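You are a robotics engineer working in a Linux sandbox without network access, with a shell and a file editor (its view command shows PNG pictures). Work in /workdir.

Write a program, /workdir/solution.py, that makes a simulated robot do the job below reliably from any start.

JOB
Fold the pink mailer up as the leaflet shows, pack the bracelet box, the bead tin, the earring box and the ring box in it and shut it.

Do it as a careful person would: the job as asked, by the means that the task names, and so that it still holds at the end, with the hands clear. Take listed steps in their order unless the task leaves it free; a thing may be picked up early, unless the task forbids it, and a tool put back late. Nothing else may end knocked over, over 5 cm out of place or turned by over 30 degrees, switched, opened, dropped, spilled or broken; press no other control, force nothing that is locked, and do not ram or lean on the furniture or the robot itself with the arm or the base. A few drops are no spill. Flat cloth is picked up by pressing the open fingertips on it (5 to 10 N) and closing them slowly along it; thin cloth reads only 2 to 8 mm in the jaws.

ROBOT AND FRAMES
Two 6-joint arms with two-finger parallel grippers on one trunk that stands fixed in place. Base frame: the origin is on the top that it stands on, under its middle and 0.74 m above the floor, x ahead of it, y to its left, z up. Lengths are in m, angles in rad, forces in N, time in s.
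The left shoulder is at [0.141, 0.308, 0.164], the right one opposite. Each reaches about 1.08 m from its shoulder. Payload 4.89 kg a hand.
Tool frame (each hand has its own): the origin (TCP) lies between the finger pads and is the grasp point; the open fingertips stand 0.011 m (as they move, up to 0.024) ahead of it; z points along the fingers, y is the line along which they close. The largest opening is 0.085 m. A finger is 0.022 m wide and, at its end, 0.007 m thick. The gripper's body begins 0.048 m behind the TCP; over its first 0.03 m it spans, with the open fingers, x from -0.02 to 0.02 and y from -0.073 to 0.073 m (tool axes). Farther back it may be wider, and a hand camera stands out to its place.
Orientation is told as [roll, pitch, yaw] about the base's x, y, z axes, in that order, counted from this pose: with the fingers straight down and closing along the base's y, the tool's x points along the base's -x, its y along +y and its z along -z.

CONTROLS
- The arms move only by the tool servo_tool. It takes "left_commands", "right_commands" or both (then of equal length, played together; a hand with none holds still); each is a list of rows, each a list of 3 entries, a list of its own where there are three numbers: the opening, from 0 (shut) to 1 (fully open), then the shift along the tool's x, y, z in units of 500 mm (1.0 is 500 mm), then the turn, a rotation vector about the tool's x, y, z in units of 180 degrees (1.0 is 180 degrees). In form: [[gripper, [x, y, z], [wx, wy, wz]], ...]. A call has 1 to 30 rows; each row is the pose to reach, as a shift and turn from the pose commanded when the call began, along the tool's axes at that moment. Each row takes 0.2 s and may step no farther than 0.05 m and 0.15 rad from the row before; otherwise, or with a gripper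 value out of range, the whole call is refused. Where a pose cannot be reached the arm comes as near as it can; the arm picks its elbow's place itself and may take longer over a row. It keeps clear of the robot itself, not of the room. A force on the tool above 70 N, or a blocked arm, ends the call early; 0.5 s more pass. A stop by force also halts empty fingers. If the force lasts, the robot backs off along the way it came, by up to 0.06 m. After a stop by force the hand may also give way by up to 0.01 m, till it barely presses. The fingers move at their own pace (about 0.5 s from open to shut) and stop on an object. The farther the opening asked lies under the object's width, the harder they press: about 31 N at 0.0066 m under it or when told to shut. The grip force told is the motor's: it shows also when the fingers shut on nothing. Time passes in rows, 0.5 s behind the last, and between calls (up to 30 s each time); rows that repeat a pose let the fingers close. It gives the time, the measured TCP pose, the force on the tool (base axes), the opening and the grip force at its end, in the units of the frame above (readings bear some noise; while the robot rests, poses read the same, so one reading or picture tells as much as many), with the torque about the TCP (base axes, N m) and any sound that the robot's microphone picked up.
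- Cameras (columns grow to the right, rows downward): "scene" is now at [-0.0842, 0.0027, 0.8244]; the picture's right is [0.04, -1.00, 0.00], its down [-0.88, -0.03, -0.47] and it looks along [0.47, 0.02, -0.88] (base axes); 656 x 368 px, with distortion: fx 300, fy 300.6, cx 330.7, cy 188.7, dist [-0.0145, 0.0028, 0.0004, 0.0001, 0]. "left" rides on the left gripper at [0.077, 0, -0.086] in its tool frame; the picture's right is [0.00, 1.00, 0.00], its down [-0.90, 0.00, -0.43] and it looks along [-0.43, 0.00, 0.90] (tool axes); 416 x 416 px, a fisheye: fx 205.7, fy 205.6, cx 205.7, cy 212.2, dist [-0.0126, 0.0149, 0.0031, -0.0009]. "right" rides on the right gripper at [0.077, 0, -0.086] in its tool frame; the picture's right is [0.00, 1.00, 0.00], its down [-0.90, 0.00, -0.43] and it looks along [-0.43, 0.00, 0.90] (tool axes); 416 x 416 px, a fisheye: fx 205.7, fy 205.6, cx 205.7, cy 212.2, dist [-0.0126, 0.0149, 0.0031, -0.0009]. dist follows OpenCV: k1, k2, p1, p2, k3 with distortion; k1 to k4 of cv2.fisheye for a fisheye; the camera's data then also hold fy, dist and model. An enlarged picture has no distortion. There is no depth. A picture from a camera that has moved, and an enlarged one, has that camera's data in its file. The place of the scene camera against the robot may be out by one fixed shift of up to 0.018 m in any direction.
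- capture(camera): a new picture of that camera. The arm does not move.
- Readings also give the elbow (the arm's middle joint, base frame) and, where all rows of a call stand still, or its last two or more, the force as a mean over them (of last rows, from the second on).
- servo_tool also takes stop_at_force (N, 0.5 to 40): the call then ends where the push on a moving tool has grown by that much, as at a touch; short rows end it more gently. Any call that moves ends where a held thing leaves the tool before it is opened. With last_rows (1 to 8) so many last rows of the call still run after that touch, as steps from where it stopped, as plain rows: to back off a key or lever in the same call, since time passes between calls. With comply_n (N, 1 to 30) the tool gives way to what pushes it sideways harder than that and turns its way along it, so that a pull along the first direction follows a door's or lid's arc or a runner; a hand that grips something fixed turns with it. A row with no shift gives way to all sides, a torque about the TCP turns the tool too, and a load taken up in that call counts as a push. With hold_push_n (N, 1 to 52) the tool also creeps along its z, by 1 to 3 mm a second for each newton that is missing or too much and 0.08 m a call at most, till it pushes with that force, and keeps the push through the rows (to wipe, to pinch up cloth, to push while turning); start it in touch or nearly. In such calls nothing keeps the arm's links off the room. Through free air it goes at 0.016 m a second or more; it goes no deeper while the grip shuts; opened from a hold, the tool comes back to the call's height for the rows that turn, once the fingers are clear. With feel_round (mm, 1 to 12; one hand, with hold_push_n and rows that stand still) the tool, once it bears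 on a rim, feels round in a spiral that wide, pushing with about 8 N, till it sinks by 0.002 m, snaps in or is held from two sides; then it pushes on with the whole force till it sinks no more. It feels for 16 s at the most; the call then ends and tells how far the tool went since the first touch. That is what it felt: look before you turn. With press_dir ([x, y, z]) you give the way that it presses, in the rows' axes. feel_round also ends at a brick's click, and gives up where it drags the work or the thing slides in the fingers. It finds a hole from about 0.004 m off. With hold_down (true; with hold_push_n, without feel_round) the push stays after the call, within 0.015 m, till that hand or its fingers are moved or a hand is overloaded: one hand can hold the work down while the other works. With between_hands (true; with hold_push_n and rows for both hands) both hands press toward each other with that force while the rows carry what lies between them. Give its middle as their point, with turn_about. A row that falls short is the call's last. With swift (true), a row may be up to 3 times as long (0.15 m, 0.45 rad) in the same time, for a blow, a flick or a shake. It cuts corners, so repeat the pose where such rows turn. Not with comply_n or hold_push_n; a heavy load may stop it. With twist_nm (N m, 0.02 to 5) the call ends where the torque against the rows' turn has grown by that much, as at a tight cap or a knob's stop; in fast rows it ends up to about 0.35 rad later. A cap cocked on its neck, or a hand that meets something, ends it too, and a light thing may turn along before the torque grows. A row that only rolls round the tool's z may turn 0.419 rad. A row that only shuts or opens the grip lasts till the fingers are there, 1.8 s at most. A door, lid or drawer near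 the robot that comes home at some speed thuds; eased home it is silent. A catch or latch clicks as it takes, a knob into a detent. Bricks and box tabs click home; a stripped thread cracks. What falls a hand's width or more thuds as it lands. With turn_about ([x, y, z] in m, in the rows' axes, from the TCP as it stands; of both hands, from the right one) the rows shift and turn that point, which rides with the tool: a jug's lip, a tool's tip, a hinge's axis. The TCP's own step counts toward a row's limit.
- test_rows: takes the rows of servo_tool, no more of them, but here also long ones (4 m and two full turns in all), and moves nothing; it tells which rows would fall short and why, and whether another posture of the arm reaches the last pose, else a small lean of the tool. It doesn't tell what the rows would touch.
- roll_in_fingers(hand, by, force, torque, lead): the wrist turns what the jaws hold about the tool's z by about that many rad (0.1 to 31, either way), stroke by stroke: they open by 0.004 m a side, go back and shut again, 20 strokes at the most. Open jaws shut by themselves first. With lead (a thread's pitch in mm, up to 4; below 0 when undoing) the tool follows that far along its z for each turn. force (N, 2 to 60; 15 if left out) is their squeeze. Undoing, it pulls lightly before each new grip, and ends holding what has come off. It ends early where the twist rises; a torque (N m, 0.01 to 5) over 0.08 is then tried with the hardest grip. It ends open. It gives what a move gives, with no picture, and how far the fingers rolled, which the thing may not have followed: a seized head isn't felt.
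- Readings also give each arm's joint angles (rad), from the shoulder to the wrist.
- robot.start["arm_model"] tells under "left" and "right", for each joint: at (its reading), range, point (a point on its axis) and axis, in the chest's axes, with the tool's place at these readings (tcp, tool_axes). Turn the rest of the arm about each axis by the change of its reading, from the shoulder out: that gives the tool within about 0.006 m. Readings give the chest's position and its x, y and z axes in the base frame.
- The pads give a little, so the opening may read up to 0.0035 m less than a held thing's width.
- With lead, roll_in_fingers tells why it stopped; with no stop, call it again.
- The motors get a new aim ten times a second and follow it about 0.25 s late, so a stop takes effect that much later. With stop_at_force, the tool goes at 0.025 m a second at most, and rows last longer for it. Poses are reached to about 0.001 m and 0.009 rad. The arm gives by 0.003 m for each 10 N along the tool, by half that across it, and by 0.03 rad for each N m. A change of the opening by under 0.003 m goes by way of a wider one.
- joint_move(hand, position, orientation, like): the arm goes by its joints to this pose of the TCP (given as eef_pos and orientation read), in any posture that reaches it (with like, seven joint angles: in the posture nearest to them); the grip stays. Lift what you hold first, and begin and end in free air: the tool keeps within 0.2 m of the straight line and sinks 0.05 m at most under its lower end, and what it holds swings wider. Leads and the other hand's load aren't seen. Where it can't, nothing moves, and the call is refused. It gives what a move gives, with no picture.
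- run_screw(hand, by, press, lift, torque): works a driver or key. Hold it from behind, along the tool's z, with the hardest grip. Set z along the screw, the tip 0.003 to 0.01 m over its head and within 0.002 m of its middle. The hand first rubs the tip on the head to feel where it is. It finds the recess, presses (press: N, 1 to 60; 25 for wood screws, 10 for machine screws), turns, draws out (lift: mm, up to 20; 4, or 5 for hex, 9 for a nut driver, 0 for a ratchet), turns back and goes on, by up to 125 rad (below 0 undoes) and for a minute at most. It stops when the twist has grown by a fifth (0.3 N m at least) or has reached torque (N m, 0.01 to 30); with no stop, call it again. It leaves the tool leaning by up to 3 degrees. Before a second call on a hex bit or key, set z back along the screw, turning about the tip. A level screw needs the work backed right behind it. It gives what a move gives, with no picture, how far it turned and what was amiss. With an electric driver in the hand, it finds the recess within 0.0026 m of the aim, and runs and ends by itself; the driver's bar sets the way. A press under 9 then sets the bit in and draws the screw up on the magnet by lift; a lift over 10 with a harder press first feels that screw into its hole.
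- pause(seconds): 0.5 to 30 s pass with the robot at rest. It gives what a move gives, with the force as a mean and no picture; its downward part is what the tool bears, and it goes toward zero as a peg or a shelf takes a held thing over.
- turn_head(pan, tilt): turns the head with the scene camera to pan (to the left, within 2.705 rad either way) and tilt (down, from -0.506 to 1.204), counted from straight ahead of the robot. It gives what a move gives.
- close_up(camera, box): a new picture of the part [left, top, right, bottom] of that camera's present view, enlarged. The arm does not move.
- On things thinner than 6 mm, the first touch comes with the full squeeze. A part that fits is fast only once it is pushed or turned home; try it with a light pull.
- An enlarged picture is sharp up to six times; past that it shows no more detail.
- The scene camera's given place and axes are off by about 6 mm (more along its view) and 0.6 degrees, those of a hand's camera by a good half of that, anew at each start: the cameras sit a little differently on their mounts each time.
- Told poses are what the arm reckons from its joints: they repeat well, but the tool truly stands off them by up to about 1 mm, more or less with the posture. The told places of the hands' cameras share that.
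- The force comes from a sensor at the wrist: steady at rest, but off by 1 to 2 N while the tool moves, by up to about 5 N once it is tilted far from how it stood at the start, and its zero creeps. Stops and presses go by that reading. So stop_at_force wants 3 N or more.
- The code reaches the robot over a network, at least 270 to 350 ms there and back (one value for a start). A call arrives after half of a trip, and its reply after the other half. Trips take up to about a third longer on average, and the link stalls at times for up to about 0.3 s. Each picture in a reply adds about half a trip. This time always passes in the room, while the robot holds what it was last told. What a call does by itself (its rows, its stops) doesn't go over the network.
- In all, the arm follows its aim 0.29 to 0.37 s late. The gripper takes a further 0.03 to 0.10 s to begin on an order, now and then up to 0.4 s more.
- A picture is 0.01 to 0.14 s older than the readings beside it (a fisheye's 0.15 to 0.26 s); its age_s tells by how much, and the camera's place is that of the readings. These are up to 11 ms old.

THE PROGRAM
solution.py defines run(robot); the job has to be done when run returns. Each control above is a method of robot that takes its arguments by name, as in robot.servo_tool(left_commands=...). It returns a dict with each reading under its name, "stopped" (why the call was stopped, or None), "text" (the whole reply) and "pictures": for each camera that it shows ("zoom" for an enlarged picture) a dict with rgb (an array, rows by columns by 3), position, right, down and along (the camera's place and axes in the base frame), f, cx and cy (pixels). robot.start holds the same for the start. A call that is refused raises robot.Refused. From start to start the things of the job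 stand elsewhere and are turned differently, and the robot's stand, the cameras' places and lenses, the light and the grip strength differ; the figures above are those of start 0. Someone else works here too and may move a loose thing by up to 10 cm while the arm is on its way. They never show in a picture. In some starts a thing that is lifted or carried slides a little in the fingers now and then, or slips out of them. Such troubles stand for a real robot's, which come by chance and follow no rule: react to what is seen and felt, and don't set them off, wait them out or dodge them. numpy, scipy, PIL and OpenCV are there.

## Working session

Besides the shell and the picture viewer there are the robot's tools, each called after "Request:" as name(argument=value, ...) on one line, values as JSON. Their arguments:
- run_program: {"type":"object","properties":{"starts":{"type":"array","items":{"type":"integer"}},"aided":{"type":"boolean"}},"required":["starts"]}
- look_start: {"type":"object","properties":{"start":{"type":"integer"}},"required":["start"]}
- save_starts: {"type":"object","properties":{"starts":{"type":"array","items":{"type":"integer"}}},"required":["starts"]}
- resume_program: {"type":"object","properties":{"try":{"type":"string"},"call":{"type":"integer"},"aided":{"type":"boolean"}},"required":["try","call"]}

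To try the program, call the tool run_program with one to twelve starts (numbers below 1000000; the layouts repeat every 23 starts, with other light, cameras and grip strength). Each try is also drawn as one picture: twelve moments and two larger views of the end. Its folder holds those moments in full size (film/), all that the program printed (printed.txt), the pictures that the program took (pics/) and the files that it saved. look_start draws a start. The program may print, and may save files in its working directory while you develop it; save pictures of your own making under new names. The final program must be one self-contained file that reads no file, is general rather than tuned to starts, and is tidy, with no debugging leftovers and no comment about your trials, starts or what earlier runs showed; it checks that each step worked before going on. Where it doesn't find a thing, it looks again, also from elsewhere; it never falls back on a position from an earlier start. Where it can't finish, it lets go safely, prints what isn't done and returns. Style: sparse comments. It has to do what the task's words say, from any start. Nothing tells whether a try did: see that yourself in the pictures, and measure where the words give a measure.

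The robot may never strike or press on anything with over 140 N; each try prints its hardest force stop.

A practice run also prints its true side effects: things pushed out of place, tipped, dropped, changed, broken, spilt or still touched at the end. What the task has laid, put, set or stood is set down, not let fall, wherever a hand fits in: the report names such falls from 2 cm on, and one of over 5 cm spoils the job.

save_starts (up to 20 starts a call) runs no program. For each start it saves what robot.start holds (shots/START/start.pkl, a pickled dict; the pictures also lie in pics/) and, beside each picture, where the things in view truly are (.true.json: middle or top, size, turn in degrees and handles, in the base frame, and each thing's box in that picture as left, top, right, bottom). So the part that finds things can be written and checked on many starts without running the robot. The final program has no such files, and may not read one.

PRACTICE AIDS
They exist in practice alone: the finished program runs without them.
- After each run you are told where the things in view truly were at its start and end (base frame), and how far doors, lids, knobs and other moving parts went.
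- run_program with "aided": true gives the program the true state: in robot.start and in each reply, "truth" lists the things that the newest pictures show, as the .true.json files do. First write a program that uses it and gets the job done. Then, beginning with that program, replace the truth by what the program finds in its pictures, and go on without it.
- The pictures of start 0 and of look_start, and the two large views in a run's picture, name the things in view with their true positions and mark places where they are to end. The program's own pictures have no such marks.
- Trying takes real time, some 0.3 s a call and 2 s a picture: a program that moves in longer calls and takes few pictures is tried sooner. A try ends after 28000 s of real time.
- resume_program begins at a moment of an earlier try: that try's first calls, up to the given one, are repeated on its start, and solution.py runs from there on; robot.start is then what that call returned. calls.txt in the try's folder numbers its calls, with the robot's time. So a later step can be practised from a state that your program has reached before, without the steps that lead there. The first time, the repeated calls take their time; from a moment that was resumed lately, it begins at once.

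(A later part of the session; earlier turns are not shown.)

Request:
run_program(starts=[121,124,126,132,133,120,115,123,131,134,136,128], aided=true)

```text
start 121: the program ran to its end; ended at 1056 s after 470 calls; force stops 0; side effects: none; picture: runs/044_start121/film.png
truly, at the start (base frame, m): pink mailer middle [0.098, 0.136, 0.001], turned -87.0 degrees; bracelet box middle [0.371, -0.264, 0.016], turned -98.0 degrees; pink mailer inside top [0.102, 0.136, 0.002], turned -87.0 degrees; bead tin middle [0.295, -0.256, 0.017], turned -101.0 degrees; earring box middle [0.215, -0.249, 0.017], turned -92.0 degrees; ring box middle [0.135, -0.241, 0.017], turned -100.0 degrees; mailer leaflet middle [0.477, 0.163, 0.133], turned -88.0 degrees; purple beaded t-shirt middle [0.584, -0.201, 0.034], its own corners (two of the hem, then the upper outer ends) [[0.505, -0.209, 0.001], [0.576, -0.197, 0.001], [0.633, -0.298, 0.001], [0.53, -0.125, 0.001]], the middle of its top edge [0.671, -0.225, 0.008], 20% lying open; pink mailer right lid wing middle [0.276, 0.043, 0.001], turned to 0.0 degrees (shut 90.0, open 0.0); pink mailer tuck flap middle [0.353, 0.147, 0.001], turned to -0.0 degrees (shut 90.0, open 0.0); pink mailer lid middle [0.271, 0.144, 0.001], turned to -0.0 degrees (shut 90.0, open 0.0); pink mailer right back ear middle [0.188, 0.032, 0.001], turned to 0.0 degrees (shut 90.0, open 0.0); order tray middle [0.25, -0.252, 0.006], turned -96.0 degrees; pink mailer back wall middle [0.185, 0.14, 0.001], turned to -0.0 degrees (shut 90.0, open 0.0); pink mailer left lid wing middle [0.267, 0.244, 0.001], turned to 0.0 degrees (shut 90.0, open 0.0); pink mailer right inner wall middle [0.106, -0.047, 0.001], turned to 0.0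 degrees (shut 90.0, open 0.0)
truly, at the end (base frame, m): pink mailer inside top [0.207, 0.118, 0.002], turned -107.0 degrees; teal beaded t-shirt middle [0.576, 0.501, 0.034], its own corners (two of the hem, then the upper outer ends) [[0.655, 0.509, 0.001], [0.584, 0.497, 0.001], [0.527, 0.599, 0.001], [0.63, 0.426, 0.001]], the middle of its top edge [0.489, 0.525, 0.008], 20% lying open; mailer leaflet middle [0.477, 0.163, 0.133], turned -88.0 degrees; pink mailer left wall top middle [0.228, 0.199, 0.063], turned to 88.6 degrees (shut 90.0, open 0.0); order tray middle [0.25, -0.252, 0.006], turned -96.0 degrees; pink mailer left outer wall middle [0.228, 0.201, 0.032], turned to 89.6 degrees (shut 90.0, open 0.0); pink mailer left inner wall middle [0.227, 0.196, 0.033], turned to 90.7 degrees (shut 90.0, open 0.0)
truly, parts that move: pink mailer right lid wing turns from 90 (shut) to 0 (open) degrees: 0 at the start, 0 to 172 on the way, 90.9 at the end; pink mailer tuck flap turns from 90 (shut) to 0 (open) degrees: -0 at the start, -4.7 to 113.4 on the way, 89 at the end; pink mailer lid turns from 90 (shut) to 0 (open) degrees: -0 at the start, -57.6 to 90.6 on the way, 90.6 at the end; pink mailer right back ear turns from 90 (shut) to 0 (open) degrees: 0 at the start, -20.6 to 146.6 on the way, 89.5 at the end; pink mailer back wall turns from 90 (shut) to 0 (open) degrees: -0 at the start, -0 to 146.6 on the way, 91.1 at the end; pink mailer left lid wing turns from 90 (shut) to 0 (open) degrees: 0 at the start, 0 to 172 on the way, 91.1 at the end; pink mailer right inner wall turns from 90 (shut) to 0 (open) degrees: 0 at the start, 0 to 107.8 on the way, 92.3 at the end; pink mailer left back ear turns from 90 (shut) to 0 (open) degrees: 0 at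 the start, -8.1 to 148 on the way, 89.5 at the end
Trying again: the earring box slipped from the fingers
The mailer is folded, packed and shut.

start 124: the program ran to its end; ended at 1015 s after 453 calls; force stops 0; side effects: none; picture: runs/044_start124/film.png
truly, at the start (base frame, m): pink mailer middle [0.045, 0.18, 0.001], turned -87.0 degrees; bracelet box middle [0.199, -0.238, 0.016], turned 41.0 degrees; pink mailer inside top [0.049, 0.18, 0.002], turned -87.0 degrees; bead tin middle [0.252, -0.294, 0.017], turned 38.0 degrees; earring box middle [0.307, -0.352, 0.017], turned 47.0 degrees; ring box middle [0.362, -0.41, 0.017], turned 39.0 degrees; mailer leaflet middle [0.482, 0.166, 0.133], turned -99.0 degrees; pink mailer right lid wing middle [0.224, 0.088, 0.001], turned to 0.0 degrees (shut 90.0, open 0.0); purple beaded t-shirt middle [0.584, -0.201, 0.034], its own corners (two of the hem, then the upper outer ends) [[0.505, -0.209, 0.001], [0.576, -0.197, 0.001], [0.633, -0.298, 0.001], [0.53, -0.125, 0.001]], the middle of its top edge [0.671, -0.225, 0.008], 20% lying open; pink mailer tuck flap middle [0.3, 0.193, 0.001], turned to -0.0 degrees (shut 90.0, open 0.0); pink mailer right back ear middle [0.136, 0.076, 0.001], turned to 0.0 degrees (shut 90.0, open 0.0); pink mailer lid middle [0.218, 0.189, 0.001], turned to -0.0 degrees (shut 90.0, open 0.0); order tray middle [0.283, -0.327, 0.006], turned 43.0 degrees
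truly, at the end (base frame, m): pink mailer inside top [0.21, 0.093, 0.002], turned -124.0 degrees; mailer leaflet middle [0.482, 0.166, 0.133], turned -99.0 degrees; teal beaded t-shirt middle [0.576, 0.501, 0.034], its own corners (two of the hem, then the upper outer ends) [[0.655, 0.509, 0.001], [0.584, 0.497, 0.001], [0.527, 0.599, 0.001], [0.63, 0.426, 0.001]], the middle of its top edge [0.489, 0.525, 0.008], 20% lying open; order tray middle [0.283, -0.327, 0.006], turned 43.0 degrees; pink mailer left wall top middle [0.253, 0.165, 0.063], turned to 89.0 degrees (shut 90.0, open 0.0)
truly, parts that move: pink mailer right lid wing turns from 90 (shut) to 0 (open) degrees: 0 at the start, 0 to 172 on the way, 91.6 at the end; pink mailer tuck flap turns from 90 (shut) to 0 (open) degrees: -0 at the start, -0.1 to 110.5 on the way, 89 at the end; pink mailer right back ear turns from 90 (shut) to 0 (open) degrees: 0 at the start, -22.4 to 147.8 on the way, 89.5 at the end; pink mailer lid turns from 90 (shut) to 0 (open) degrees: -0 at the start, -65.9 to 90.6 on the way, 90.6 at the end; pink mailer back wall turns from 90 (shut) to 0 (open) degrees: -0 at the start, -0 to 147.2 on the way, 91.2 at the end; pink mailer left lid wing turns from 90 (shut) to 0 (open) degrees: 0 at the start, 0 to 172 on the way, 90.6 at the end; pink mailer left back ear turns from 90 (shut) to 0 (open) degrees: 0 at the start, -22.4 to 147.9 on the way, 89.5 at the end; pink mailer right outer wall turns from 90 (shut) to 0 (open) degrees: -0 at the start, -0 to 90.4 on the way, 89.6 at the end
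The mailer is folded, packed and shut.

start 126: the program ran to its end; ended at 1084 s after 479 calls; force stops 0; side effects: none; picture: runs/044_start126/film.png
truly, at the start (base frame, m): pink mailer middle [0.094, 0.168, 0.001], turned -83.0 degrees; bracelet box middle [0.074, -0.21, 0.016], turned 96.0 degrees; pink mailer inside top [0.098, 0.168, 0.002], turned -83.0 degrees; bead tin middle [0.15, -0.2, 0.017], turned 93.0 degrees; earring box middle [0.229, -0.189, 0.017], turned 102.0 degrees; ring box middle [0.309, -0.179, 0.017], turned 94.0 degrees; mailer leaflet middle [0.477, 0.128, 0.133], turned -89.0 degrees; purple beaded t-shirt middle [0.584, -0.201, 0.034], its own corners (two of the hem, then the upper outer ends) [[0.505, -0.209, 0.001], [0.576, -0.197, 0.001], [0.633, -0.298, 0.001], [0.53, -0.125, 0.001]], the middle of its top edge [0.671, -0.225, 0.008], 20% lying open; pink mailer tuck flap middle [0.348, 0.197, 0.001], turned to -0.0 degrees (shut 90.0, open 0.0); pink mailer right lid wing middle [0.278, 0.088, 0.001], turned to 0.0 degrees (shut 90.0, open 0.0); pink mailer lid middle [0.266, 0.188, 0.001], turned to -0.0 degrees (shut 90.0, open 0.0)
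truly, at the end (base frame, m): pink mailer middle [0.182, 0.046, 0.001], turned -105.0 degrees; pink mailer inside top [0.186, 0.045, 0.002], turned -105.0 degrees; teal beaded t-shirt middle [0.576, 0.501, 0.034], its own corners (two of the hem, then the upper outer ends) [[0.655, 0.509, 0.001], [0.584, 0.497, 0.001], [0.527, 0.599, 0.001], [0.63, 0.426, 0.001]], the middle of its top edge [0.489, 0.525, 0.008], 20% lying open; mailer leaflet middle [0.477, 0.128, 0.133], turned -89.0 degrees
truly, parts that move: pink mailer tuck flap turns from 90 (shut) to 0 (open) degrees: -0 at the start, -1.2 to 108.5 on the way, 85.4 at the end; pink mailer right lid wing turns from 90 (shut) to 0 (open) degrees: 0 at the start, 0 to 172 on the way, 93.6 at the end; pink mailer lid turns from 90 (shut) to 0 (open) degrees: -0 at the start, -66.9 to 93.9 on the way, 93.9 at the end; pink mailer back wall turns from 90 (shut) to 0 (open) degrees: -0 at the start, -0 to 147.2 on the way, 88 at the end; pink mailer left back ear turns from 90 (shut) to 0 (open) degrees: 0 at the start, -22.4 to 147.4 on the way, 89.5 at the end; pink mailer left lid wing turns from 90 (shut) to 0 (open) degrees: 0 at the start, 0 to 170.4 on the way, 90.5 at the end; pink mailer left outer wall turns from 90 (shut) to 0 (open) degrees: -0 at the start, -0 to 90.4 on the way, 89.6 at the end; pink mailer left wall top turns from 90 (shut) to 0 (open) degrees: 0 at the start, 0 to 91.9 on the way, 89.1 at the end
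The mailer is folded, packed and shut.

start 132: the program ran to its end; ended at 1111 s after 490 calls; force stops 0; side effects: none; picture: runs/044_start132/film.png
truly, at the start (base frame, m): pink mailer middle [0.071, 0.172, 0.001], turned -111.0 degrees; bracelet box middle [0.057, -0.227, 0.016], turned 91.0 degrees; pink mailer inside top [0.075, 0.171, 0.002], turned -111.0 degrees; bead tin middle [0.134, -0.222, 0.017], turned 88.0 degrees; earring box middle [0.214, -0.218, 0.017], turned 97.0 degrees; ring box middle [0.293, -0.213, 0.017], turned 89.0 degrees; mailer leaflet middle [0.478, 0.119, 0.133], turned -107.0 degrees; purple beaded t-shirt middle [0.584, -0.201, 0.034], its own corners (two of the hem, then the upper outer ends) [[0.505, -0.209, 0.001], [0.576, -0.197, 0.001], [0.633, -0.298, 0.001], [0.53, -0.125, 0.001]], the middle of its top edge [0.671, -0.225, 0.008], 20% lying open; pink mailer tuck flap middle [0.31, 0.082, 0.001], turned to -0.0 degrees (shut 90.0, open 0.0); pink mailer right lid wing middle [0.198, 0.016, 0.001], turned to 0.0 degrees (shut 90.0, open 0.0); pink mailer lid middle [0.233, 0.111, 0.001], turned to -0.0 degrees (shut 90.0, open 0.0); pink mailer left lid wing middle [0.269, 0.205, 0.001], turned to 0.0 degrees (shut 90.0, open 0.0); order tray middle [0.179, -0.22, 0.006], turned 93.0 degrees
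truly, at the end (base frame, m): pink mailer inside top [0.199, 0.115, 0.002], turned -99.0 degrees; teal beaded t-shirt middle [0.576, 0.501, 0.034], its own corners (two of the hem, then the upper outer ends) [[0.655, 0.509, 0.001], [0.584, 0.497, 0.001], [0.527, 0.599, 0.001], [0.63, 0.426, 0.001]], the middle of its top edge [0.489, 0.525, 0.008], 20% lying open; pink mailer left wall top middle [0.208, 0.198, 0.063], turned to 88.8 degrees (shut 90.0, open 0.0); mailer leaflet middle [0.478, 0.119, 0.133], turned -107.0 degrees; purple beaded t-shirt middle [0.584, -0.201, 0.034], its own corners (two of the hem, then the upper outer ends) [[0.505, -0.209, 0.001], [0.576, -0.197, 0.001], [0.633, -0.298, 0.001], [0.53, -0.125, 0.001]], the middle of its top edge [0.671, -0.225, 0.008], 20% lying open
truly, parts that move: pink mailer tuck flap turns from 90 (shut) to 0 (open) degrees: -0 at the start, -0.1 to 110.3 on the way, 89 at the end; pink mailer right lid wing turns from 90 (shut) to 0 (open) degrees: 0 at the start, 0 to 172 on the way, 92.3 at the end; pink mailer lid turns from 90 (shut) to 0 (open) degrees: -0 at the start, -65.8 to 90.6 on the way, 90.6 at the end; pink mailer left lid wing turns from 90 (shut) to 0 (open) degrees: 0 at the start, 0 to 172 on the way, 91.4 at the end; pink mailer left back ear turns from 90 (shut) to 0 (open) degrees: 0 at the start, -22.2 to 148.1 on the way, 89.5 at the end; pink mailer back wall turns from 90 (shut) to 0 (open) degrees: -0 at the start, -0 to 147.2 on the way, 91.1 at the end; pink mailer left outer wall turns from 90 (shut) to 0 (open) degrees: -0 at the start, -0 to 90.4 on the way, 89.6 at the end; pink mailer left wall top turns from 90 (shut) to 0 (open) degrees: 0 at the start, 0 to 101.2 on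 the way, 88.8 at the end
The mailer is folded, packed and shut.

start 133: the program ran to its end; ended at 1020 s after 472 calls; force stops 1, the hardest at 70 N; side effects: none; picture: runs/044_start133/film.png
truly, at the start (base frame, m): pink mailer middle [0.078, 0.163, 0.001], turned -60.0 degrees; bracelet box middle [0.1, -0.24, 0.016], turned 111.0 degrees; pink mailer inside top [0.081, 0.165, 0.002], turned -60.0 degrees; bead tin middle [0.171, -0.209, 0.017], turned 108.0 degrees; earring box middle [0.244, -0.178, 0.017], turned 117.0 degrees; ring box middle [0.318, -0.146, 0.017], turned 109.0 degrees; mailer leaflet middle [0.47, 0.182, 0.133], turned -78.0 degrees; purple beaded t-shirt middle [0.584, -0.201, 0.034], its own corners (two of the hem, then the upper outer ends) [[0.505, -0.209, 0.001], [0.576, -0.197, 0.001], [0.633, -0.298, 0.001], [0.53, -0.125, 0.001]], the middle of its top edge [0.671, -0.225, 0.008], 20% lying open; order tray middle [0.212, -0.192, 0.006], turned 113.0 degrees; pink mailer right lid wing middle [0.279, 0.163, 0.001], turned to 0.0 degrees (shut 90.0, open 0.0)
truly, at the end (base frame, m): pink mailer middle [0.216, 0.103, 0.001], turned -101.0 degrees; pink mailer inside top [0.22, 0.102, 0.002], turned -101.0 degrees; mailer leaflet middle [0.47, 0.182, 0.133], turned -78.0 degrees; teal beaded t-shirt middle [0.576, 0.501, 0.034], its own corners (two of the hem, then the upper outer ends) [[0.655, 0.509, 0.001], [0.584, 0.497, 0.001], [0.527, 0.599, 0.001], [0.63, 0.426, 0.001]], the middle of its top edge [0.489, 0.525, 0.008], 20% lying open; pink mailer left wall top middle [0.232, 0.185, 0.063], turned to 87.4 degrees (shut 90.0, open 0.0); pink mailer left outer wall middle [0.232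, 0.188, 0.032], turned to 89.6 degrees (shut 90.0, open 0.0)
truly, parts that move: pink mailer right lid wing turns from 90 (shut) to 0 (open) degrees: 0 at the start, -0.3 to 172 on the way, 91.8 at the end; pink mailer back wall turns from 90 (shut) to 0 (open) degrees: -0 at the start, -0 to 142.1 on the way, 89 at the end; pink mailer lid turns from 90 (shut) to 0 (open) degrees: -0 at the start, -60.7 to 93.2 on the way, 93.2 at the end; pink mailer left lid wing turns from 90 (shut) to 0 (open) degrees: 0 at the start, 0 to 170.5 on the way, 90.3 at the end; pink mailer left back ear turns from 90 (shut) to 0 (open) degrees: 0 at the start, -11 to 144.4 on the way, 89.5 at the end; pink mailer right back ear turns from 90 (shut) to 0 (open) degrees: 0 at the start, -11 to 143.3 on the way, 89.5 at the end; pink mailer tuck flap turns from 90 (shut) to 0 (open) degrees: -0 at the start, -1.3 to 106.1 on the way, 86.2 at the end; pink mailer left outer wall turns from 90 (shut) to 0 (open) degrees: -0 at the start, -0 to 90.4 on the way, 89.6 at the end
Trying again: a move was stopped in row 9 (left hand): the force on the tool passed its limit at 70 N (the readings are from after the stop); the commanded pose is now the measured one
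The mailer is folded, packed and shut.

start 120: the program ran to its end; ended at 290 s after 120 calls; force stops 1, the hardest at 70 N; side effects: none; picture: runs/044_start120/film.png
truly, at the start (base frame, m): pink mailer middle [0.096, 0.15, 0.001], turned -95.0 degrees; bracelet box middle [0.308, -0.281, 0.016], turned -89.0 degrees; pink mailer inside top [0.1, 0.15, 0.002], turned -95.0 degrees; bead tin middle [0.232, -0.285, 0.017], turned -92.0 degrees; earring box middle [0.152, -0.288, 0.017], turned -83.0 degrees; ring box middle [0.072, -0.292, 0.017], turned -91.0 degrees; mailer leaflet middle [0.49, 0.128, 0.133], turned -101.0 degrees; purple beaded t-shirt middle [0.584, -0.201, 0.034], its own corners (two of the hem, then the upper outer ends) [[0.505, -0.209, 0.001], [0.576, -0.197, 0.001], [0.633, -0.298, 0.001], [0.53, -0.125, 0.001]], the middle of its top edge [0.671, -0.225, 0.008], 20% lying open; pink mailer tuck flap middle [0.351, 0.129, 0.001], turned to -0.0 degrees (shut 90.0, open 0.0); pink mailer right lid wing middle [0.261, 0.035, 0.001], turned to 0.0 degrees (shut 90.0, open 0.0)
truly, at the end (base frame, m): pink mailer middle [0.3, 0.07, 0.034], turned 81.0 degrees; bracelet box middle [0.308, -0.281, 0.016], turned -89.0 degrees; pink mailer inside top [0.296, 0.071, 0.032], turned 81.0 degrees; bead tin middle [0.232, -0.285, 0.017], turned -92.0 degrees; earring box middle [0.152, -0.288, 0.017], turned -83.0 degrees; ring box middle [0.072, -0.292, 0.017], turned -91.0 degrees; pink mailer right front ear middle [0.349, 0.172, 0.094], turned to -9.8 degrees (shut 90.0, open 0.0); pink mailer right inner wall middle [0.327, 0.251, 0.034], turned to -0.0 degrees (shut 90.0, open 0.0); teal beaded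 t-shirt middle [0.576, 0.501, 0.034], its own corners (two of the hem, then the upper outer ends) [[0.655, 0.509, 0.001], [0.584, 0.497, 0.001], [0.527, 0.599, 0.001], [0.63, 0.426, 0.001]], the middle of its top edge [0.489, 0.525, 0.008], 20% lying open; pink mailer right wall top middle [0.322, 0.219, 0.034], turned to -0.0 degrees (shut 90.0, open 0.0); pink mailer right outer wall middle [0.317, 0.186, 0.034], turned to 0.5 degrees (shut 90.0, open 0.0); mailer leaflet middle [0.49, 0.128, 0.133], turned -101.0 degrees
truly, parts that move: pink mailer tuck flap turns from 90 (shut) to 0 (open) degrees: -0 at the start, -0.1 to 4.9 on the way, 0.3 at the end; pink mailer right lid wing turns from 90 (shut) to 0 (open) degrees: 0 at the start, 0 to 0.5 on the way, 0.5 at the end; pink mailer left back ear turns from 90 (shut) to 0 (open) degrees: 0 at the start, -10.1 to 0 on the way, -0.7 at the end; pink mailer left lid wing turns from 90 (shut) to 0 (open) degrees: 0 at the start, 0 to 0.1 on the way, 0 at the end; pink mailer back wall turns from 90 (shut) to 0 (open) degrees: -0 at the start, -0.1 to 141.5 on the way, 54.9 at the end; pink mailer lid turns from 90 (shut) to 0 (open) degrees: -0 at the start, -60.7 to 13.8 on the way, -22.6 at the end; pink mailer left outer wall turns from 90 (shut) to 0 (open) degrees: -0 at the start, -0 to 0.5 on the way, 0.5 at the end; pink mailer left wall top turns from 90 (shut) to 0 (open) degrees: 0 at the start, 0 to 0 on the way, -0 at the end
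Trying again: a move was stopped in row 9 (right hand): the force on the tool passed its limit at 70 N (the readings are from after the stop); the commanded pose is now the measured one
Trying again: the mailer has moved
Once more: cannot find the mailer
Once more: cannot find the mailer
FAILED cannot find the mailer

start 115: the program ran to its end; ended at 919 s after 416 calls; force stops 0; side effects: none; picture: runs/044_start115/film.png
truly, at the start (base frame, m): pink mailer middle [0.221, -0.152, 0.001], turned 120.0 degrees; bracelet box middle [0.246, 0.276, 0.016], turned -80.0 degrees; pink mailer inside top [0.217, -0.154, 0.002], turned 120.0 degrees; bead tin middle [0.17, 0.26, 0.017], turned -83.0 degrees; earring box middle [0.092, 0.244, 0.017], turned -74.0 degrees; ring box middle [0.014, 0.227, 0.017], turned -82.0 degrees; pink mailer front wall middle [0.295, -0.109, 0.001], turned to 0.0 degrees (shut 90.0, open 0.0); pink mailer right front ear middle [0.24, -0.016, 0.001], turned to -0.0 degrees (shut 90.0, open 0.0); pink mailer left front ear middle [0.349, -0.203, 0.001], turned to -0.0 degrees (shut 90.0, open 0.0)
truly, at the end (base frame, m): pink mailer middle [0.28, -0.103, 0.001], turned -83.0 degrees; pink mailer inside top [0.284, -0.103, 0.002], turned -83.0 degrees; pink mailer right wall top middle [0.29, -0.186, 0.063], turned to 88.1 degrees (shut 90.0, open 0.0); pink mailer right outer wall middle [0.291, -0.188, 0.032], turned to 89.6 degrees (shut 90.0, open 0.0); pink mailer right lid wing middle [0.289, -0.179, 0.038], turned to 91.3 degrees (shut 90.0, open 0.0); pink mailer right inner wall middle [0.29, -0.183, 0.033], turned to 91.4 degrees (shut 90.0, open 0.0)
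truly, parts that move: pink mailer front wall turns from 90 (shut) to 0 (open) degrees: 0 at the start, 0 to 147.8 on the way, 89.1 at the end; pink mailer right front ear turns from 90 (shut) to 0 (open) degrees: -0 at the start, -24 to 148.7 on the way, 89.5 at the end; pink mailer left front ear turns from 90 (shut) to 0 (open) degrees: -0 at the start, -24 to 149.8 on the way, 89.5 at the end; pink mailer right outer wall turns from 90 (shut) to 0 (open) degrees: -0 at the start, -0 to 90.4 on the way, 89.6 at the end; pink mailer right wall top turns from 90 (shut) to 0 (open) degrees: 0 at the start, 0 to 102 on the way, 88.1 at the end; pink mailer right inner wall turns from 90 (shut) to 0 (open) degrees: 0 at the start, 0 to 101.2 on the way, 91.4 at the end; pink mailer left outer wall turns from 90 (shut) to 0 (open) degrees: -0 at the start, -0.1 to 90.4 on the way, 89.6 at the end; pink mailer left wall top turns from 90 (shut) to 0 (open) degrees: 0 at the start, 0 to 92.1 on the way, 90.1 at the end
The mailer is folded, packed and shut.

start 123: the program ran to its end; ended at 967 s after 424 calls; force stops 0; side effects: none; picture: runs/044_start123/film.png
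truly, at the start (base frame, m): pink mailer middle [0.234, -0.122, 0.001], turned 89.0 degrees; bracelet box middle [0.261, 0.361, 0.016], turned -18.0 degrees; pink mailer inside top [0.23, -0.122, 0.002], turned 89.0 degrees; bead tin middle [0.24, 0.287, 0.018], turned -21.0 degrees; earring box middle [0.217, 0.21, 0.018], turned -12.0 degrees; ring box middle [0.195, 0.134, 0.018], turned -20.0 degrees; pink mailer right front ear middle [0.321, -0.015, 0.001], turned to -0.0 degrees (shut 90.0, open 0.0); pink mailer front wall middle [0.321, -0.123, 0.001], turned to -0.0 degrees (shut 90.0, open 0.0); pink mailer left front ear middle [0.318, -0.231, 0.001], turned to -0.0 degrees (shut 90.0, open 0.0); pink mailer right outer wall middle [0.236, -0.005, 0.001], turned to 0.1 degrees (shut 90.0, open 0.0)
truly, at the end (base frame, m): pink mailer middle [0.257, -0.169, 0.001], turned -91.0 degrees; pink mailer inside top [0.261, -0.169, 0.002], turned -91.0 degrees; pink mailer right wall top middle [0.257, -0.253, 0.063], turned to 91.5 degrees (shut 90.0, open 0.0); pink mailer right lid wing middle [0.262, -0.246, 0.038], turned to 92.0 degrees (shut 90.0, open 0.0); pink mailer right outer wall middle [0.257, -0.255, 0.032], turned to 89.6 degrees (shut 90.0, open 0.0); pink mailer right inner wall middle [0.257, -0.25, 0.032], turned to 87.8 degrees (shut 90.0, open 0.0); pink mailer lid middle [0.263, -0.169, 0.061], turned to 95.9 degrees (shut 90.0, open 0.0); pink mailer back wall middle [0.316, -0.17, 0.032], turned to 85.5 degrees (shut 90.0, open 0.0); order tray middle [0.219, 0.243, 0.006], turned -19.0 degrees
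truly, parts that move: pink mailer right front ear turns from 90 (shut) to 0 (open) degrees: -0 at the start, -23.7 to 147.2 on the way, 89.5 at the end; pink mailer front wall turns from 90 (shut) to 0 (open) degrees: -0 at the start, -0 to 147.7 on the way, 89.9 at the end; pink mailer left front ear turns from 90 (shut) to 0 (open) degrees: -0 at the start, -23.7 to 144.4 on the way, 89.5 at the end; pink mailer right outer wall turns from 90 (shut) to 0 (open) degrees: 0.1 at the start, -0.1 to 90.4 on the way, 89.6 at the end; pink mailer right wall top turns from 90 (shut) to 0 (open) degrees: -0.1 at the start, -0.1 to 102 on the way, 91.5 at the end; pink mailer right inner wall turns from 90 (shut) to 0 (open) degrees: -0.1 at the start, -0.1 to 108 on the way, 87.8 at the end; pink mailer right back ear turns from 90 (shut) to 0 (open) degrees: 0 at the start, -22.8 to 153 on the way, 89.5 at the end; pink mailer back wall turns from 90 (shut) to 0 (open) degrees: 0 at the start, 0 to 147.4 on the way, 85.5 at the end
Trying again: the ring box has moved
The mailer is folded, packed and shut.

start 131: the program ran to its end; ended at 896 s after 416 calls; force stops 0; side effects: none; picture: runs/044_start131/film.png
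truly, at the start (base frame, m): pink mailer middle [0.237, -0.131, 0.001], turned 103.0 degrees; bracelet box middle [0.283, 0.395, 0.016], turned -11.0 degrees; pink mailer inside top [0.233, -0.132, 0.002], turned 103.0 degrees; bead tin middle [0.272, 0.319, 0.017], turned -14.0 degrees; earring box middle [0.259, 0.24, 0.017], turned -5.0 degrees; ring box middle [0.247, 0.161, 0.017], turned -13.0 degrees; pink mailer right front ear middle [0.296, -0.006, 0.001], turned to -0.0 degrees (shut 90.0, open 0.0); pink mailer front wall middle [0.321, -0.112, 0.001], turned to 0.0 degrees (shut 90.0, open 0.0); pink mailer right outer wall middle [0.211, -0.017, 0.001], turned to -0.0 degrees (shut 90.0, open 0.0); pink mailer right wall top middle [0.203, 0.016, 0.001], turned to 0.0 degrees (shut 90.0, open 0.0); pink mailer right inner wall middle [0.196, 0.048, 0.001], turned to 0.0 degrees (shut 90.0, open 0.0); pink mailer left front ear middle [0.344, -0.217, 0.001], turned to -0.0 degrees (shut 90.0, open 0.0); order tray middle [0.265, 0.274, 0.006], turned -9.0 degrees; pink mailer left outer wall middle [0.263, -0.245, 0.001], turned to -0.0 degrees (shut 90.0, open 0.0); pink mailer right back ear middle [0.129, -0.044, 0.001], turned to 0.0 degrees (shut 90.0, open 0.0); pink mailer back wall middle [0.152, -0.15, 0.001], turned to -0.0 degrees (shut 90.0, open 0.0)
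truly, at the end (base frame, m): pink mailer inside top [0.258, -0.16, 0.002], turned -85.0 degrees; pink mailer right wall top middle [0.262, -0.243, 0.063], turned to 95.5 degrees (shut 90.0, open 0.0); pink mailer right lid wing middle [0.26, -0.237, 0.038], turned to 91.1 degrees (shut 90.0, open 0.0); pink mailer right outer wall middle [0.262, -0.246, 0.032], turned to 89.6 degrees (shut 90.0, open 0.0); pink mailer right inner wall middle [0.261, -0.241, 0.032], turned to 83.8 degrees (shut 90.0, open 0.0); order tray middle [0.265, 0.274, 0.006], turned -9.0 degrees; pink mailer lid middle [0.253, -0.16, 0.061], turned to 90.5 degrees (shut 90.0, open 0.0); pink mailer back wall middle [0.309, -0.155, 0.032], turned to 91.2 degrees (shut 90.0, open 0.0)
truly, parts that move: pink mailer right front ear turns from 90 (shut) to 0 (open) degrees: -0 at the start, -21.5 to 148.6 on the way, 89.5 at the end; pink mailer front wall turns from 90 (shut) to 0 (open) degrees: 0 at the start, 0 to 146.9 on the way, 89.2 at the end; pink mailer right outer wall turns from 90 (shut) to 0 (open) degrees: -0 at the start, -0 to 90.4 on the way, 89.6 at the end; pink mailer right wall top turns from 90 (shut) to 0 (open) degrees: 0 at the start, -0.1 to 99.8 on the way, 95.5 at the end; pink mailer right inner wall turns from 90 (shut) to 0 (open) degrees: 0 at the start, -0.1 to 107.4 on the way, 83.8 at the end; pink mailer left front ear turns from 90 (shut) to 0 (open) degrees: -0 at the start, -21.5 to 147.4 on the way, 89.5 at the end; pink mailer left outer wall turns from 90 (shut) to 0 (open) degrees: -0 at the start, -0 to 90.4 on the way, 89.6 at the end; pink mailer right back ear turns from 90 (shut) to 0 (open) degrees: 0 at the start, -19.6 to 148.2 on the way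, 89.5 at the end
Trying again: the right hand missed the bead tin
The mailer is folded, packed and shut.

start 134: the program ran to its end; ended at 935 s after 411 calls; force stops 0; side effects: none; picture: runs/044_start134/film.png
truly, at the start (base frame, m): pink mailer middle [0.217, -0.123, 0.001], turned 87.0 degrees; bracelet box middle [0.213, 0.387, 0.016], turned -1.0 degrees; pink mailer inside top [0.213, -0.123, 0.002], turned 87.0 degrees; bead tin middle [0.214, 0.31, 0.017], turned -4.0 degrees; earring box middle [0.215, 0.23, 0.017], turned 5.0 degrees; ring box middle [0.215, 0.15, 0.017], turned -3.0 degrees; pink mailer right front ear middle [0.308, -0.02, 0.001], turned to -0.0 degrees (shut 90.0, open 0.0); pink mailer front wall middle [0.303, -0.128, 0.001], turned to 0.0 degrees (shut 90.0, open 0.0); pink mailer right wall top middle [0.226, 0.027, 0.001], turned to 0.0 degrees (shut 90.0, open 0.0); pink mailer right inner wall middle [0.228, 0.059, 0.001], turned to 0.0 degrees (shut 90.0, open 0.0); pink mailer right outer wall middle [0.224, -0.007, 0.001], turned to -0.0 degrees (shut 90.0, open 0.0); pink mailer left front ear middle [0.296, -0.236, 0.001], turned to -0.0 degrees (shut 90.0, open 0.0); pink mailer right back ear middle [0.138, -0.01, 0.001], turned to 0.0 degrees (shut 90.0, open 0.0)
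truly, at the end (base frame, m): pink mailer inside top [0.263, -0.155, 0.002], turned -84.0 degrees; pink mailer right wall top middle [0.268, -0.238, 0.063], turned to 94.9 degrees (shut 90.0, open 0.0); pink mailer right lid wing middle [0.267, -0.232, 0.038], turned to 91.1 degrees (shut 90.0, open 0.0); pink mailer right outer wall middle [0.268, -0.241, 0.032], turned to 89.6 degrees (shut 90.0, open 0.0); pink mailer right inner wall middle [0.268, -0.236, 0.032], turned to 84.4 degrees (shut 90.0, open 0.0); pink mailer lid middle [0.259, -0.155, 0.062], turned to 90.5 degrees (shut 90.0, open 0.0); order tray middle [0.216, 0.256, 0.006], turned 1.0 degrees; pink mailer back wall middle [0.315, -0.149, 0.032], turned to 91.0 degrees (shut 90.0, open 0.0)
truly, parts that move: pink mailer right front ear turns from 90 (shut) to 0 (open) degrees: -0 at the start, -21.8 to 147.6 on the way, 89.5 at the end; pink mailer front wall turns from 90 (shut) to 0 (open) degrees: 0 at the start, 0 to 147 on the way, 89.4 at the end; pink mailer right wall top turns from 90 (shut) to 0 (open) degrees: 0 at the start, 0 to 99.8 on the way, 94.9 at the end; pink mailer right inner wall turns from 90 (shut) to 0 (open) degrees: 0 at the start, 0 to 107.6 on the way, 84.4 at the end; pink mailer right outer wall turns from 90 (shut) to 0 (open) degrees: -0 at the start, -0 to 90.4 on the way, 89.6 at the end; pink mailer left front ear turns from 90 (shut) to 0 (open) degrees: -0 at the start, -21.8 to 147.9 on the way, 89.5 at the end; pink mailer right back ear turns from 90 (shut) to 0 (open) degrees: 0 at the start, -19.2 to 147.9 on the way, 89.5 at the end; pink mailer back wall turns from 90 (shut) to 0 (open) degrees: -0 at the start, -0 to 146.1 on the way, 91 at the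 end
The mailer is folded, packed and shut.

start 136: the program ran to its end; ended at 1162 s after 494 calls; force stops 0; side effects: none; picture: runs/044_start136/film.png
truly, at the start (base frame, m): pink mailer middle [0.073, 0.159, 0.001], turned -81.0 degrees; bracelet box middle [0.15, -0.289, 0.016], turned 83.0 degrees; pink mailer inside top [0.077, 0.159, 0.002], turned -81.0 degrees; bead tin middle [0.226, -0.297, 0.017], turned 80.0 degrees; earring box middle [0.306, -0.304, 0.017], turned 89.0 degrees; ring box middle [0.386, -0.312, 0.017], turned 81.0 degrees; mailer leaflet middle [0.456, 0.127, 0.133], turned -99.0 degrees; purple beaded t-shirt middle [0.584, -0.201, 0.034], its own corners (two of the hem, then the upper outer ends) [[0.505, -0.209, 0.001], [0.576, -0.197, 0.001], [0.633, -0.298, 0.001], [0.53, -0.125, 0.001]], the middle of its top edge [0.671, -0.225, 0.008], 20% lying open; pink mailer right lid wing middle [0.26, 0.086, 0.001], turned to 0.0 degrees (shut 90.0, open 0.0); order tray middle [0.271, -0.301, 0.006], turned 85.0 degrees; pink mailer tuck flap middle [0.325, 0.199, 0.001], turned to -0.0 degrees (shut 90.0, open 0.0); pink mailer right back ear middle [0.174, 0.065, 0.001], turned to 0.0 degrees (shut 90.0, open 0.0)
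truly, at the end (base frame, m): pink mailer middle [0.202, -0.09, 0.001], turned -87.0 degrees; pink mailer inside top [0.206, -0.089, 0.002], turned -87.0 degrees; teal beaded t-shirt middle [0.576, 0.501, 0.034], its own corners (two of the hem, then the upper outer ends) [[0.655, 0.509, 0.001], [0.584, 0.497, 0.001], [0.527, 0.599, 0.001], [0.63, 0.426, 0.001]], the middle of its top edge [0.489, 0.525, 0.008], 20% lying open; order tray middle [0.271, -0.301, 0.006], turned 85.0 degrees; mailer leaflet middle [0.456, 0.127, 0.133], turned -99.0 degrees; pink mailer right wall top middle [0.206, -0.173, 0.063], turned to 93.9 degrees (shut 90.0, open 0.0)
truly, parts that move: pink mailer right lid wing turns from 90 (shut) to 0 (open) degrees: 0 at the start, -1.2 to 171.5 on the way, 90.6 at the end; pink mailer tuck flap turns from 90 (shut) to 0 (open) degrees: -0 at the start, -0.1 to 111.8 on the way, 89.2 at the end; pink mailer right back ear turns from 90 (shut) to 0 (open) degrees: 0 at the start, -18.3 to 149.3 on the way, 89.5 at the end; pink mailer back wall turns from 90 (shut) to 0 (open) degrees: -0 at the start, -0 to 145.8 on the way, 91.2 at the end; pink mailer left back ear turns from 90 (shut) to 0 (open) degrees: 0 at the start, -18.3 to 146.2 on the way, 89.5 at the end; pink mailer lid turns from 90 (shut) to 0 (open) degrees: -0 at the start, -64.3 to 90.4 on the way, 90.4 at the end; pink mailer left lid wing turns from 90 (shut) to 0 (open) degrees: 0 at the start, 0 to 172 on the way, 91.8 at the end; pink mailer left outer wall turns from 90 (shut) to 0 (open) degrees: -0 at the start, -0 to 90.4 on the way, 89.6 at the end
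The mailer is folded, packed and shut.

start 128: the program ran to its end; ended at 1008 s after 443 calls; force stops 0; side effects: none; picture: runs/044_start128/film.png
truly, at the start (base frame, m): pink mailer middle [0.044, 0.156, 0.001], turned -96.0 degrees; bracelet box middle [0.33, -0.282, 0.016], turned -95.0 degrees; pink mailer inside top [0.048, 0.156, 0.002], turned -96.0 degrees; bead tin middle [0.253, -0.278, 0.017], turned -98.0 degrees; earring box middle [0.173, -0.274, 0.017], turned -89.0 degrees; ring box middle [0.093, -0.27, 0.017], turned -97.0 degrees; mailer leaflet middle [0.479, 0.149, 0.133], turned -99.0 degrees; pink mailer right lid wing middle [0.208, 0.039, 0.001], turned to 0.0 degrees (shut 90.0, open 0.0); pink mailer tuck flap middle [0.299, 0.131, 0.001], turned to -0.0 degrees (shut 90.0, open 0.0); purple beaded t-shirt middle [0.584, -0.201, 0.034], its own corners (two of the hem, then the upper outer ends) [[0.505, -0.209, 0.001], [0.576, -0.197, 0.001], [0.633, -0.298, 0.001], [0.53, -0.125, 0.001]], the middle of its top edge [0.671, -0.225, 0.008], 20% lying open; pink mailer lid middle [0.216, 0.139, 0.001], turned to -0.0 degrees (shut 90.0, open 0.0); pink mailer right back ear middle [0.119, 0.04, 0.001], turned to 0.0 degrees (shut 90.0, open 0.0); order tray middle [0.208, -0.276, 0.006], turned -93.0 degrees
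truly, at the end (base frame, m): pink mailer middle [0.191, 0.036, 0.001], turned -106.0 degrees; pink mailer inside top [0.195, 0.035, 0.002], turned -106.0 degrees; teal beaded t-shirt middle [0.576, 0.501, 0.034], its own corners (two of the hem, then the upper outer ends) [[0.655, 0.509, 0.001], [0.584, 0.497, 0.001], [0.527, 0.599, 0.001], [0.63, 0.426, 0.001]], the middle of its top edge [0.489, 0.525, 0.008], 20% lying open; mailer leaflet middle [0.48, 0.149, 0.133], turned -99.0 degrees; order tray middle [0.208, -0.276, 0.006], turned -93.0 degrees
truly, parts that move: pink mailer right lid wing turns from 90 (shut) to 0 (open) degrees: 0 at the start, 0 to 172 on the way, 91.4 at the end; pink mailer tuck flap turns from 90 (shut) to 0 (open) degrees: -0 at the start, -6.5 to 113.7 on the way, 88.7 at the end; pink mailer lid turns from 90 (shut) to 0 (open) degrees: -0 at the start, -54.5 to 91 on the way, 90.9 at the end; pink mailer right back ear turns from 90 (shut) to 0 (open) degrees: 0 at the start, -10.7 to 146.3 on the way, 89.5 at the end; pink mailer back wall turns from 90 (shut) to 0 (open) degrees: -0 at the start, -0 to 143.2 on the way, 91.2 at the end; pink mailer left lid wing turns from 90 (shut) to 0 (open) degrees: 0 at the start, 0 to 171.6 on the way, 90.7 at the end; pink mailer left back ear turns from 90 (shut) to 0 (open) degrees: 0 at the start, -10.7 to 149.3 on the way, 89.5 at the end; pink mailer left outer wall turns from 90 (shut) to 0 (open) degrees: -0 at the start, -0 to 90.4 on the way, 89.6 at the end
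Trying again: the bracelet box slipped from the fingers
The mailer is folded, packed and shut.
```

```bash
cd /workdir; for r in runs/04[124]_start*; do awk -v r=${r#runs/} '/^CHOOSE.*back wall/{c=$0; sub(/.*room/,"",c)} /^CONFIRM/{e=$0; sub(/.*error/,"",e); sub(/views.*/,"",e)} /hold_down/{h=$0; sub(/.*\|/,"",h)} /follow.* b=1[34][0-9]/ && !d {d=1; s=$0; sub(/.*follow/,"",s); getline n; print r,c,e,"H",h,s,(n~/70 N/?"STOP":"")}' $r/log.txt; done | sed 's/  */ /g; s/F\[[^]]*\] w0//; s/ w5[0-9]//; s/.Press.//' | sort -k5,5 -k4,4 | cut -c1-200
```

```text
044_start115 16 ('right', 0, 0, ) [-0.5 1.5 -0.6] H l[ 0.1 -11.7 4.9]  [-1 4 1 -1] b=147 rbe=-19 lbe=-19 l=-55 | r[-0. 18.8 27.5] F[-0.2 12.9 7.6] 
041_start30 -10 ('right', 6, 1, ) [-0.8 1.4 -0.2] H l[ 0.7 -7.8 6. ]  [0 2 1 -0] l=-57 b=146 rbe=-18 lbe=-18 | r[24. 14.7 32.7] F[ 1.1 12.6 0.3] 
042_start55 4 ('right', 6, 1, ) [ 0.1 -1.2 0.7] H l[-0.4 -7.9 5.8]  [-0 -0 1 -0] b=146 l=-57 rbe=-16 lbe=-16 | r[25.4 13.7 31.9] F[-1.3 12.9 3.9] 
044_start128 3 ('right', 6, 11, ) [ 0.5 -0.6 -0.3] H l[-34. -8.4 5.4]  [2 -2 1 -1] l=-53 rbe=-8 b=142 lbe=-8 | r[24.5 14.2 33.4] F[-3. 8.2 3.5] 
042_start63 12 ('right', 6, 12, ) [-0.4 -0.4 0.5] H l[-35.1 -7.9 5.8]  [3 -5 1 -3] b=140 l=-49 lbe=-4 rbe=-4 | r[23.9 13.2 34.4] F[0.3 8.3 3. ] 
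042_start36 5 ('right', 6, 13, ) [ 0.1 -0.7 -0.2] H l[-34.7 -14. 4.3]  [0 -3 1 -1] l=-60 b=142 lbe=-8 rbe=-8 | r[25.1 13.5 33.9] F[ 1.4 13.5 2.9] 
042_start53 5 ('right', 6, 13, ) [ 0.3 0.5 -0.2] H l[-34.3 -14.4 4. ]  [1 -2 1 -1] l=-60 b=142 rbe=-7 lbe=-7 | r[23.6 14.2 33.7] F[ 0.1 15. 3.6] 
044_start120 7 ('left', 1, 14, ) [ 0.1 0.4 -0.3] H r[-35.2 -14.3 4.6]  [3 -3 1 -0] lbe=-10 b=142 l=-61 rbe=-10 | l[ 0.4 19.4 29.6] F[-0.6 -0.7 5. ] STOP
044_start136 3 ('right', 4, 14, ) [-0.9 0.7 0.5] H l[-34.9 -14.8 4.4]  [2 -1 1 -0] rbe=-14 b=145 lbe=-14 l=-64 | r[24.5 16.8 27.9] F[1.2 7.1 1.8] 
042_start43 10 ('left', 5, 14, ) [0.2 0.1 0.3] H r[-35.2 -13.9 4.2]  [2 0 1 0] rbe=-16 t=0 l=-66 b=146 lbe=-16 | l[-24. 16.4 28.2] F[-0.4 10.9 4.6] 
042_start44 9 ('left', 5, 14, ) [-0.7 -0.8 -0.5] H r[-34.7 -13.2 4.7]  [1 -2 1 -0] rbe=-17 t=0 l=-66 b=146 lbe=-17 | l[-24.4 15.2 28.4] F[0.7 9.6 6. ] 
041_start25 12 ('right', 5, 5, ) [ 0.4 -0.4 -0.3] H l[ 35.2 -11.4 5.3]  [0 1 1 1] rbe=-16 b=146 lbe=-16 l=-55 | r[-25.4 16.2 28.9] F[-0.3 8.3 5.1] 
044_start123 15 ('right', 5, 5, ) [-0.2 0.3 0.3] H l[ 34.5 -11.7 5.3]  [-1 1 1 0] rbe=-18 b=147 lbe=-18 l=-55 | r[-23.9 17.6 27.7] F[-0.4 12.3 5.9] 
044_start131 16 ('right', 5, 5, ) [-0.2 0.1 -0.5] H l[ 35. -11.6 5.7]  [-1 0 1 0] rbe=-16 b=146 lbe=-16 l=-55 | r[-26.3 16.8 28.6] F[ 1.9 10.7 1.7] 
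041_start40 0 ('right', 0, 6, ) [0.3 0.3 0.7] H l[35. -8.4 5.8]  [-0 3 1 1] l=-56 rbe=-17 b=146 lbe=-17 | r[-1. 17.4 29.1] F[2.7 9.7 6.5] 
041_start41 2 ('right', 0, 6, ) [ 0.2 -0.5 -0.2] H l[34.5 -8.4 5.9]  [1 1 1 -0] b=146 l=-56 rbe=-17 lbe=-17 | r[-1.1 18. 28.4] F[-1.2 12.3 3.7] 
042_start38 2 ('right', 0, 6, ) [-0.1 -0.3 0.4] H l[34.3 -9.2 5.8]  [0 1 1 0] l=-56 rbe=-16 b=146 lbe=-16 | r[-1.1 17.1 29.1] F[0.9 7.6 4. ] 
044_start121 12 ('right', 12, 6, ) [ 2.3 -1.6 0.7] H l[34.6 -7.7 5.6]  [2 1 1 1] t=-1 l=-57 rbe=-16 b=146 | r[43. 15.3 29.6] F[0.4 9.4 4.8] 
041_start81 18 ('right', 13, 6, ) [-1.5 -1.1 -0.2] H l[35.2 -7.9 6. ]  [-5 -2 1 2] rbe=-16 b=146 lbe=-16 l=-57 | r[-44. 15.9 26.5] F[-0. 9.9 3.8] 
041_start33 8 ('right', 4, 6, ) [-0.7 0.5 -0. ] H l[34.6 -7.8 5.5]  [-0 2 1 -0] b=146 rbe=-16 l=-56 t=-1 lbe=-16 | r[24.7 17.8 29.2] F[ 0.4 10.5 4.2] 
042_start79 10 ('right', 0, 8, ) [-1.1 0.4 -0.2] H l[ 35. -13.9 4.4]  [-1 2 1 -0] b=146 l=-65 rbe=-17 lbe=-17 | r[-0.5 18.1 28.4] F[-2.2 10.4 2.3] 
044_start124 10 ('right', 0, 8, ) [0.4 0.6 0.1] H l[ 35.2 -13.7 3.8]  [-0 1 1 0] rbe=-17 l=-65 b=146 lbe=-17 | r[-1.3 17.5 27.8] F[ 0.1 11.1 5.4] 
041_start37 25 ('left', 13, 8, ) [-1.1 -0.1 0.4] H r[ 35.2 -14.3 4.6]  [-2 -0 1 1] rbe=-16 b=146 l=-65 lbe=-16 | l[-44. 16. 28.1] F[0.9 7.5 3.5] 
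044_start126 10 ('right', 4, 8, ) [0.5 0.1 0.4] H l[ 34.6 -13.9 4.3]  [0 1 1 0] t=-1 l=-66 b=147 rbe=-18 | r[25.2 16.2 28.7] F[-1.5 11.7 4.6] 
044_start132 10 ('right', 4, 8, ) [ 0.4 -0.1 0.1] H l[ 34.9 -14.1 3.9]  [1 1 1 0] t=0 l=-65 lbe=-17 b=146 rbe=-17 | r[22.9 16. 28.7] F[-0.7 10.7 4.6] 
041_start27 19 ('left', 5, 8, ) [0.4 1.3 0.6] H r[ 35.2 -14.5 4. ]  [0 1 1 1] rbe=-17 b=146 l=-65 lbe=-17 | l[-23.4 17.2 28.5] F[ 0.3 10.4 3.9] 
041_start45 13 ('left', 5, 8, ) [ 0.7 1.1 -0.1] H r[ 34.7 -14.4 4.3]  [-0 1 1 1] rbe=-18 b=146 lbe=-18 l=-64 | l[-23.2 16. 29.1] F[0.1 7.8 4.3] 
042_start70 14 ('right', 5, 8, ) [0.6 0.4 0.4] H l[ 36. -14.1 3.7]  [-0 1 1 0] l=-65 b=146 lbe=-16 rbe=-16 | r[-26.9 15.9 28.9] F[0. 7.2 2.5] 
044_start133 16 ('right', 5, 8, ) [-0.2 -0.4 0.1] H l[ 34.5 -14.3 4.5]  [-1 -3 1 1] b=142 l=-61 lbe=-11 rbe=-11 | r[-24.9 18.3 29.9] F[ 0.2 -0.7 3.1] STOP
044_start134 13 ('left', 5, 8, ) [-0.2 0.4 0.6] H r[ 34.9 -14.3 4.4]  [-0 0 1 1] rbe=-15 b=146 lbe=-15 l=-65 | l[-25. 16.7 28.6] F[-0.1 9.8 4.5] 
041_start26 15 ('right', 7, 8, ) [-0.9 -0.5 -0.3] H l[ 35.4 -14.3 4.3]  [-2 -2 1 2] l=-60 rbe=-8 b=142 lbe=-8 | r[-25.1 12.3 33.7] F[-1. 11.9 2.3] 
041_start28 14 ('right', 7, 8, ) [ 0.3 -0.1 0.1] H l[ 35.4 -13.8 4.5]  [-1 -3 1 2] l=-60 rbe=-8 b=142 lbe=-8 | r[-24.3 13. 33.5] F[ 1.6 12.2 4.1] 
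042_start72 15 ('right', 7, 8, ) [ 0.3 -0.2 0.1] H l[ 34.3 -14.1 4. ]  [-2 -3 1 2] l=-61 b=143 rbe=-9 lbe=-9 | r[-24.6 12.8 32.7] F[ 1.3 10.2 3.7] 
041_start47 18 ('right', 8, 8, ) [-0.2 0.6 0.3] H l[ 35.2 -13.5 4.5]  [-1 0 1 0] l=-64 b=146 lbe=-16 rbe=-16 | r[-26.9 16. 28.5] F[-1.2 10.8 5.5] 
042_start29 15 ('right', 8, 8, ) [0.2 1.2 0.3] H l[ 35.2 -13.3 3.8]  [-1 -1 1 1] l=-62 rbe=-12 b=143 lbe=-12 | r[-26.8 17.9 30.5] F[-0.9 1.6 2.6] STOP
```

```bash
cd /workdir; grep -n "stopped in row 9" -B3 -A22 runs/044_start120/log.txt | cut -c1-230 | head -34
```

```text
94-  99 t240/804/30 follow [2 1 1 -0] b=105 l=0 | l[ 0.5 54.7 41.1] F[-1.4  0.5  2.7] w51
95-  100 t242/807/30 follow [2 1 1 -0] b=119 l=-21 | l[ 0.5 43.3 36.3] F[-1.2  5.4  4.1] w51
96-  101 t244/814/30 follow [3 -3 1 -0] lbe=-10 b=142 l=-61 rbe=-10 | l[ 0.4 19.4 29.6] F[-0.6 -0.7  5. ] w51
97:    > stopped in row 9 (right hand): the force on the tool passed its limit at 70 N (the readings are from after the stop); the commanded pose is now the measured one
98:PRINT Trying again: a move was stopped in row 9 (right hand): the force on the tool passed its limit at 70 N (the readings are from after the stop); the commanded pose is now the measured one
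99-  102 t246/821/30 back_off [3 -4 1 -1] t=0 lbe=-1 b=100 l=-23 | l[ 0.1 59.  86.7] F[-1.3 -1.1  1. ] w51
100-  103 t248/825/30 back_off [3 -4 1 -1] rbe=-1 | r[-49.7 -30.5  80.9] F[ 0.9  0.2 -0.2] w0
101-LOCATE 106 t248/859/31 place [303.6  72.8 434.2] error [ 0.   0.6 -0.2] views [('s', 104), ('l', 105), ('r', 106)] met [667. 836. 939.] missed [ 0. 34.  7.] doubt [0.2 0.3 0.1] | wrong  | true b=100 l=-23 f=87 lfe=-11
102-CHOOSE 106 t248/859/31 left front ear room 12 ('right', 0, 0, 'Pinch')
103-  107 t258/874/31 travel [-2 -6 15 7]14 b=54 | l[ 71.  -55.9  92.4] F[ 0.6 -0.8  0.6] w34
104-  108 t259/878/31 travel [-2 -6 15 7]14  | r[-116.6 -110.5   71.6] F[0.7 0.2 0. ] w0
105-CONFIRM 111 t259/900/31 place [303.6  72.8 434.2] error [-2.2 -6.3  6.8] views [('s', 104), ('l', 105), ('r', 106), ('l', 109), ('r', 110)] met [212.] missed [1051.] doubt [1.4 0.8 0.4] | wrong b=49 | true b=54 l=-23 f=86 rfe=
106-  confirm: NO
107-PRINT Trying again: the mailer has moved
108-  113 t268/909/32 travel [-4 3 34 7]36  | l[546.2 306.2 362.1] F[ 0.2 -0.7  0.4] w34
109-  115 t277/922/32 travel [-4 3 34 7]36  | r[-766.3  -65.6  359.5] F[0.3 0.4 0.5] w0
110-PRINT Once more: cannot find the mailer
111-PRINT Once more: cannot find the mailer
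112-PRINT FAILED cannot find the mailer
113-END 118 t277/958/37
114-  119 t287/964/37 travel [-4 3 34 7]36  | l[358.2  10.8 358.5] F[ 0.7 -0.2  0.3] w34
115-  120 t290/967/37 travel [-4 3 34 7]36  | r[-450.7 -216.6  360.2] F[0.7 0.1 0.8] w0
```

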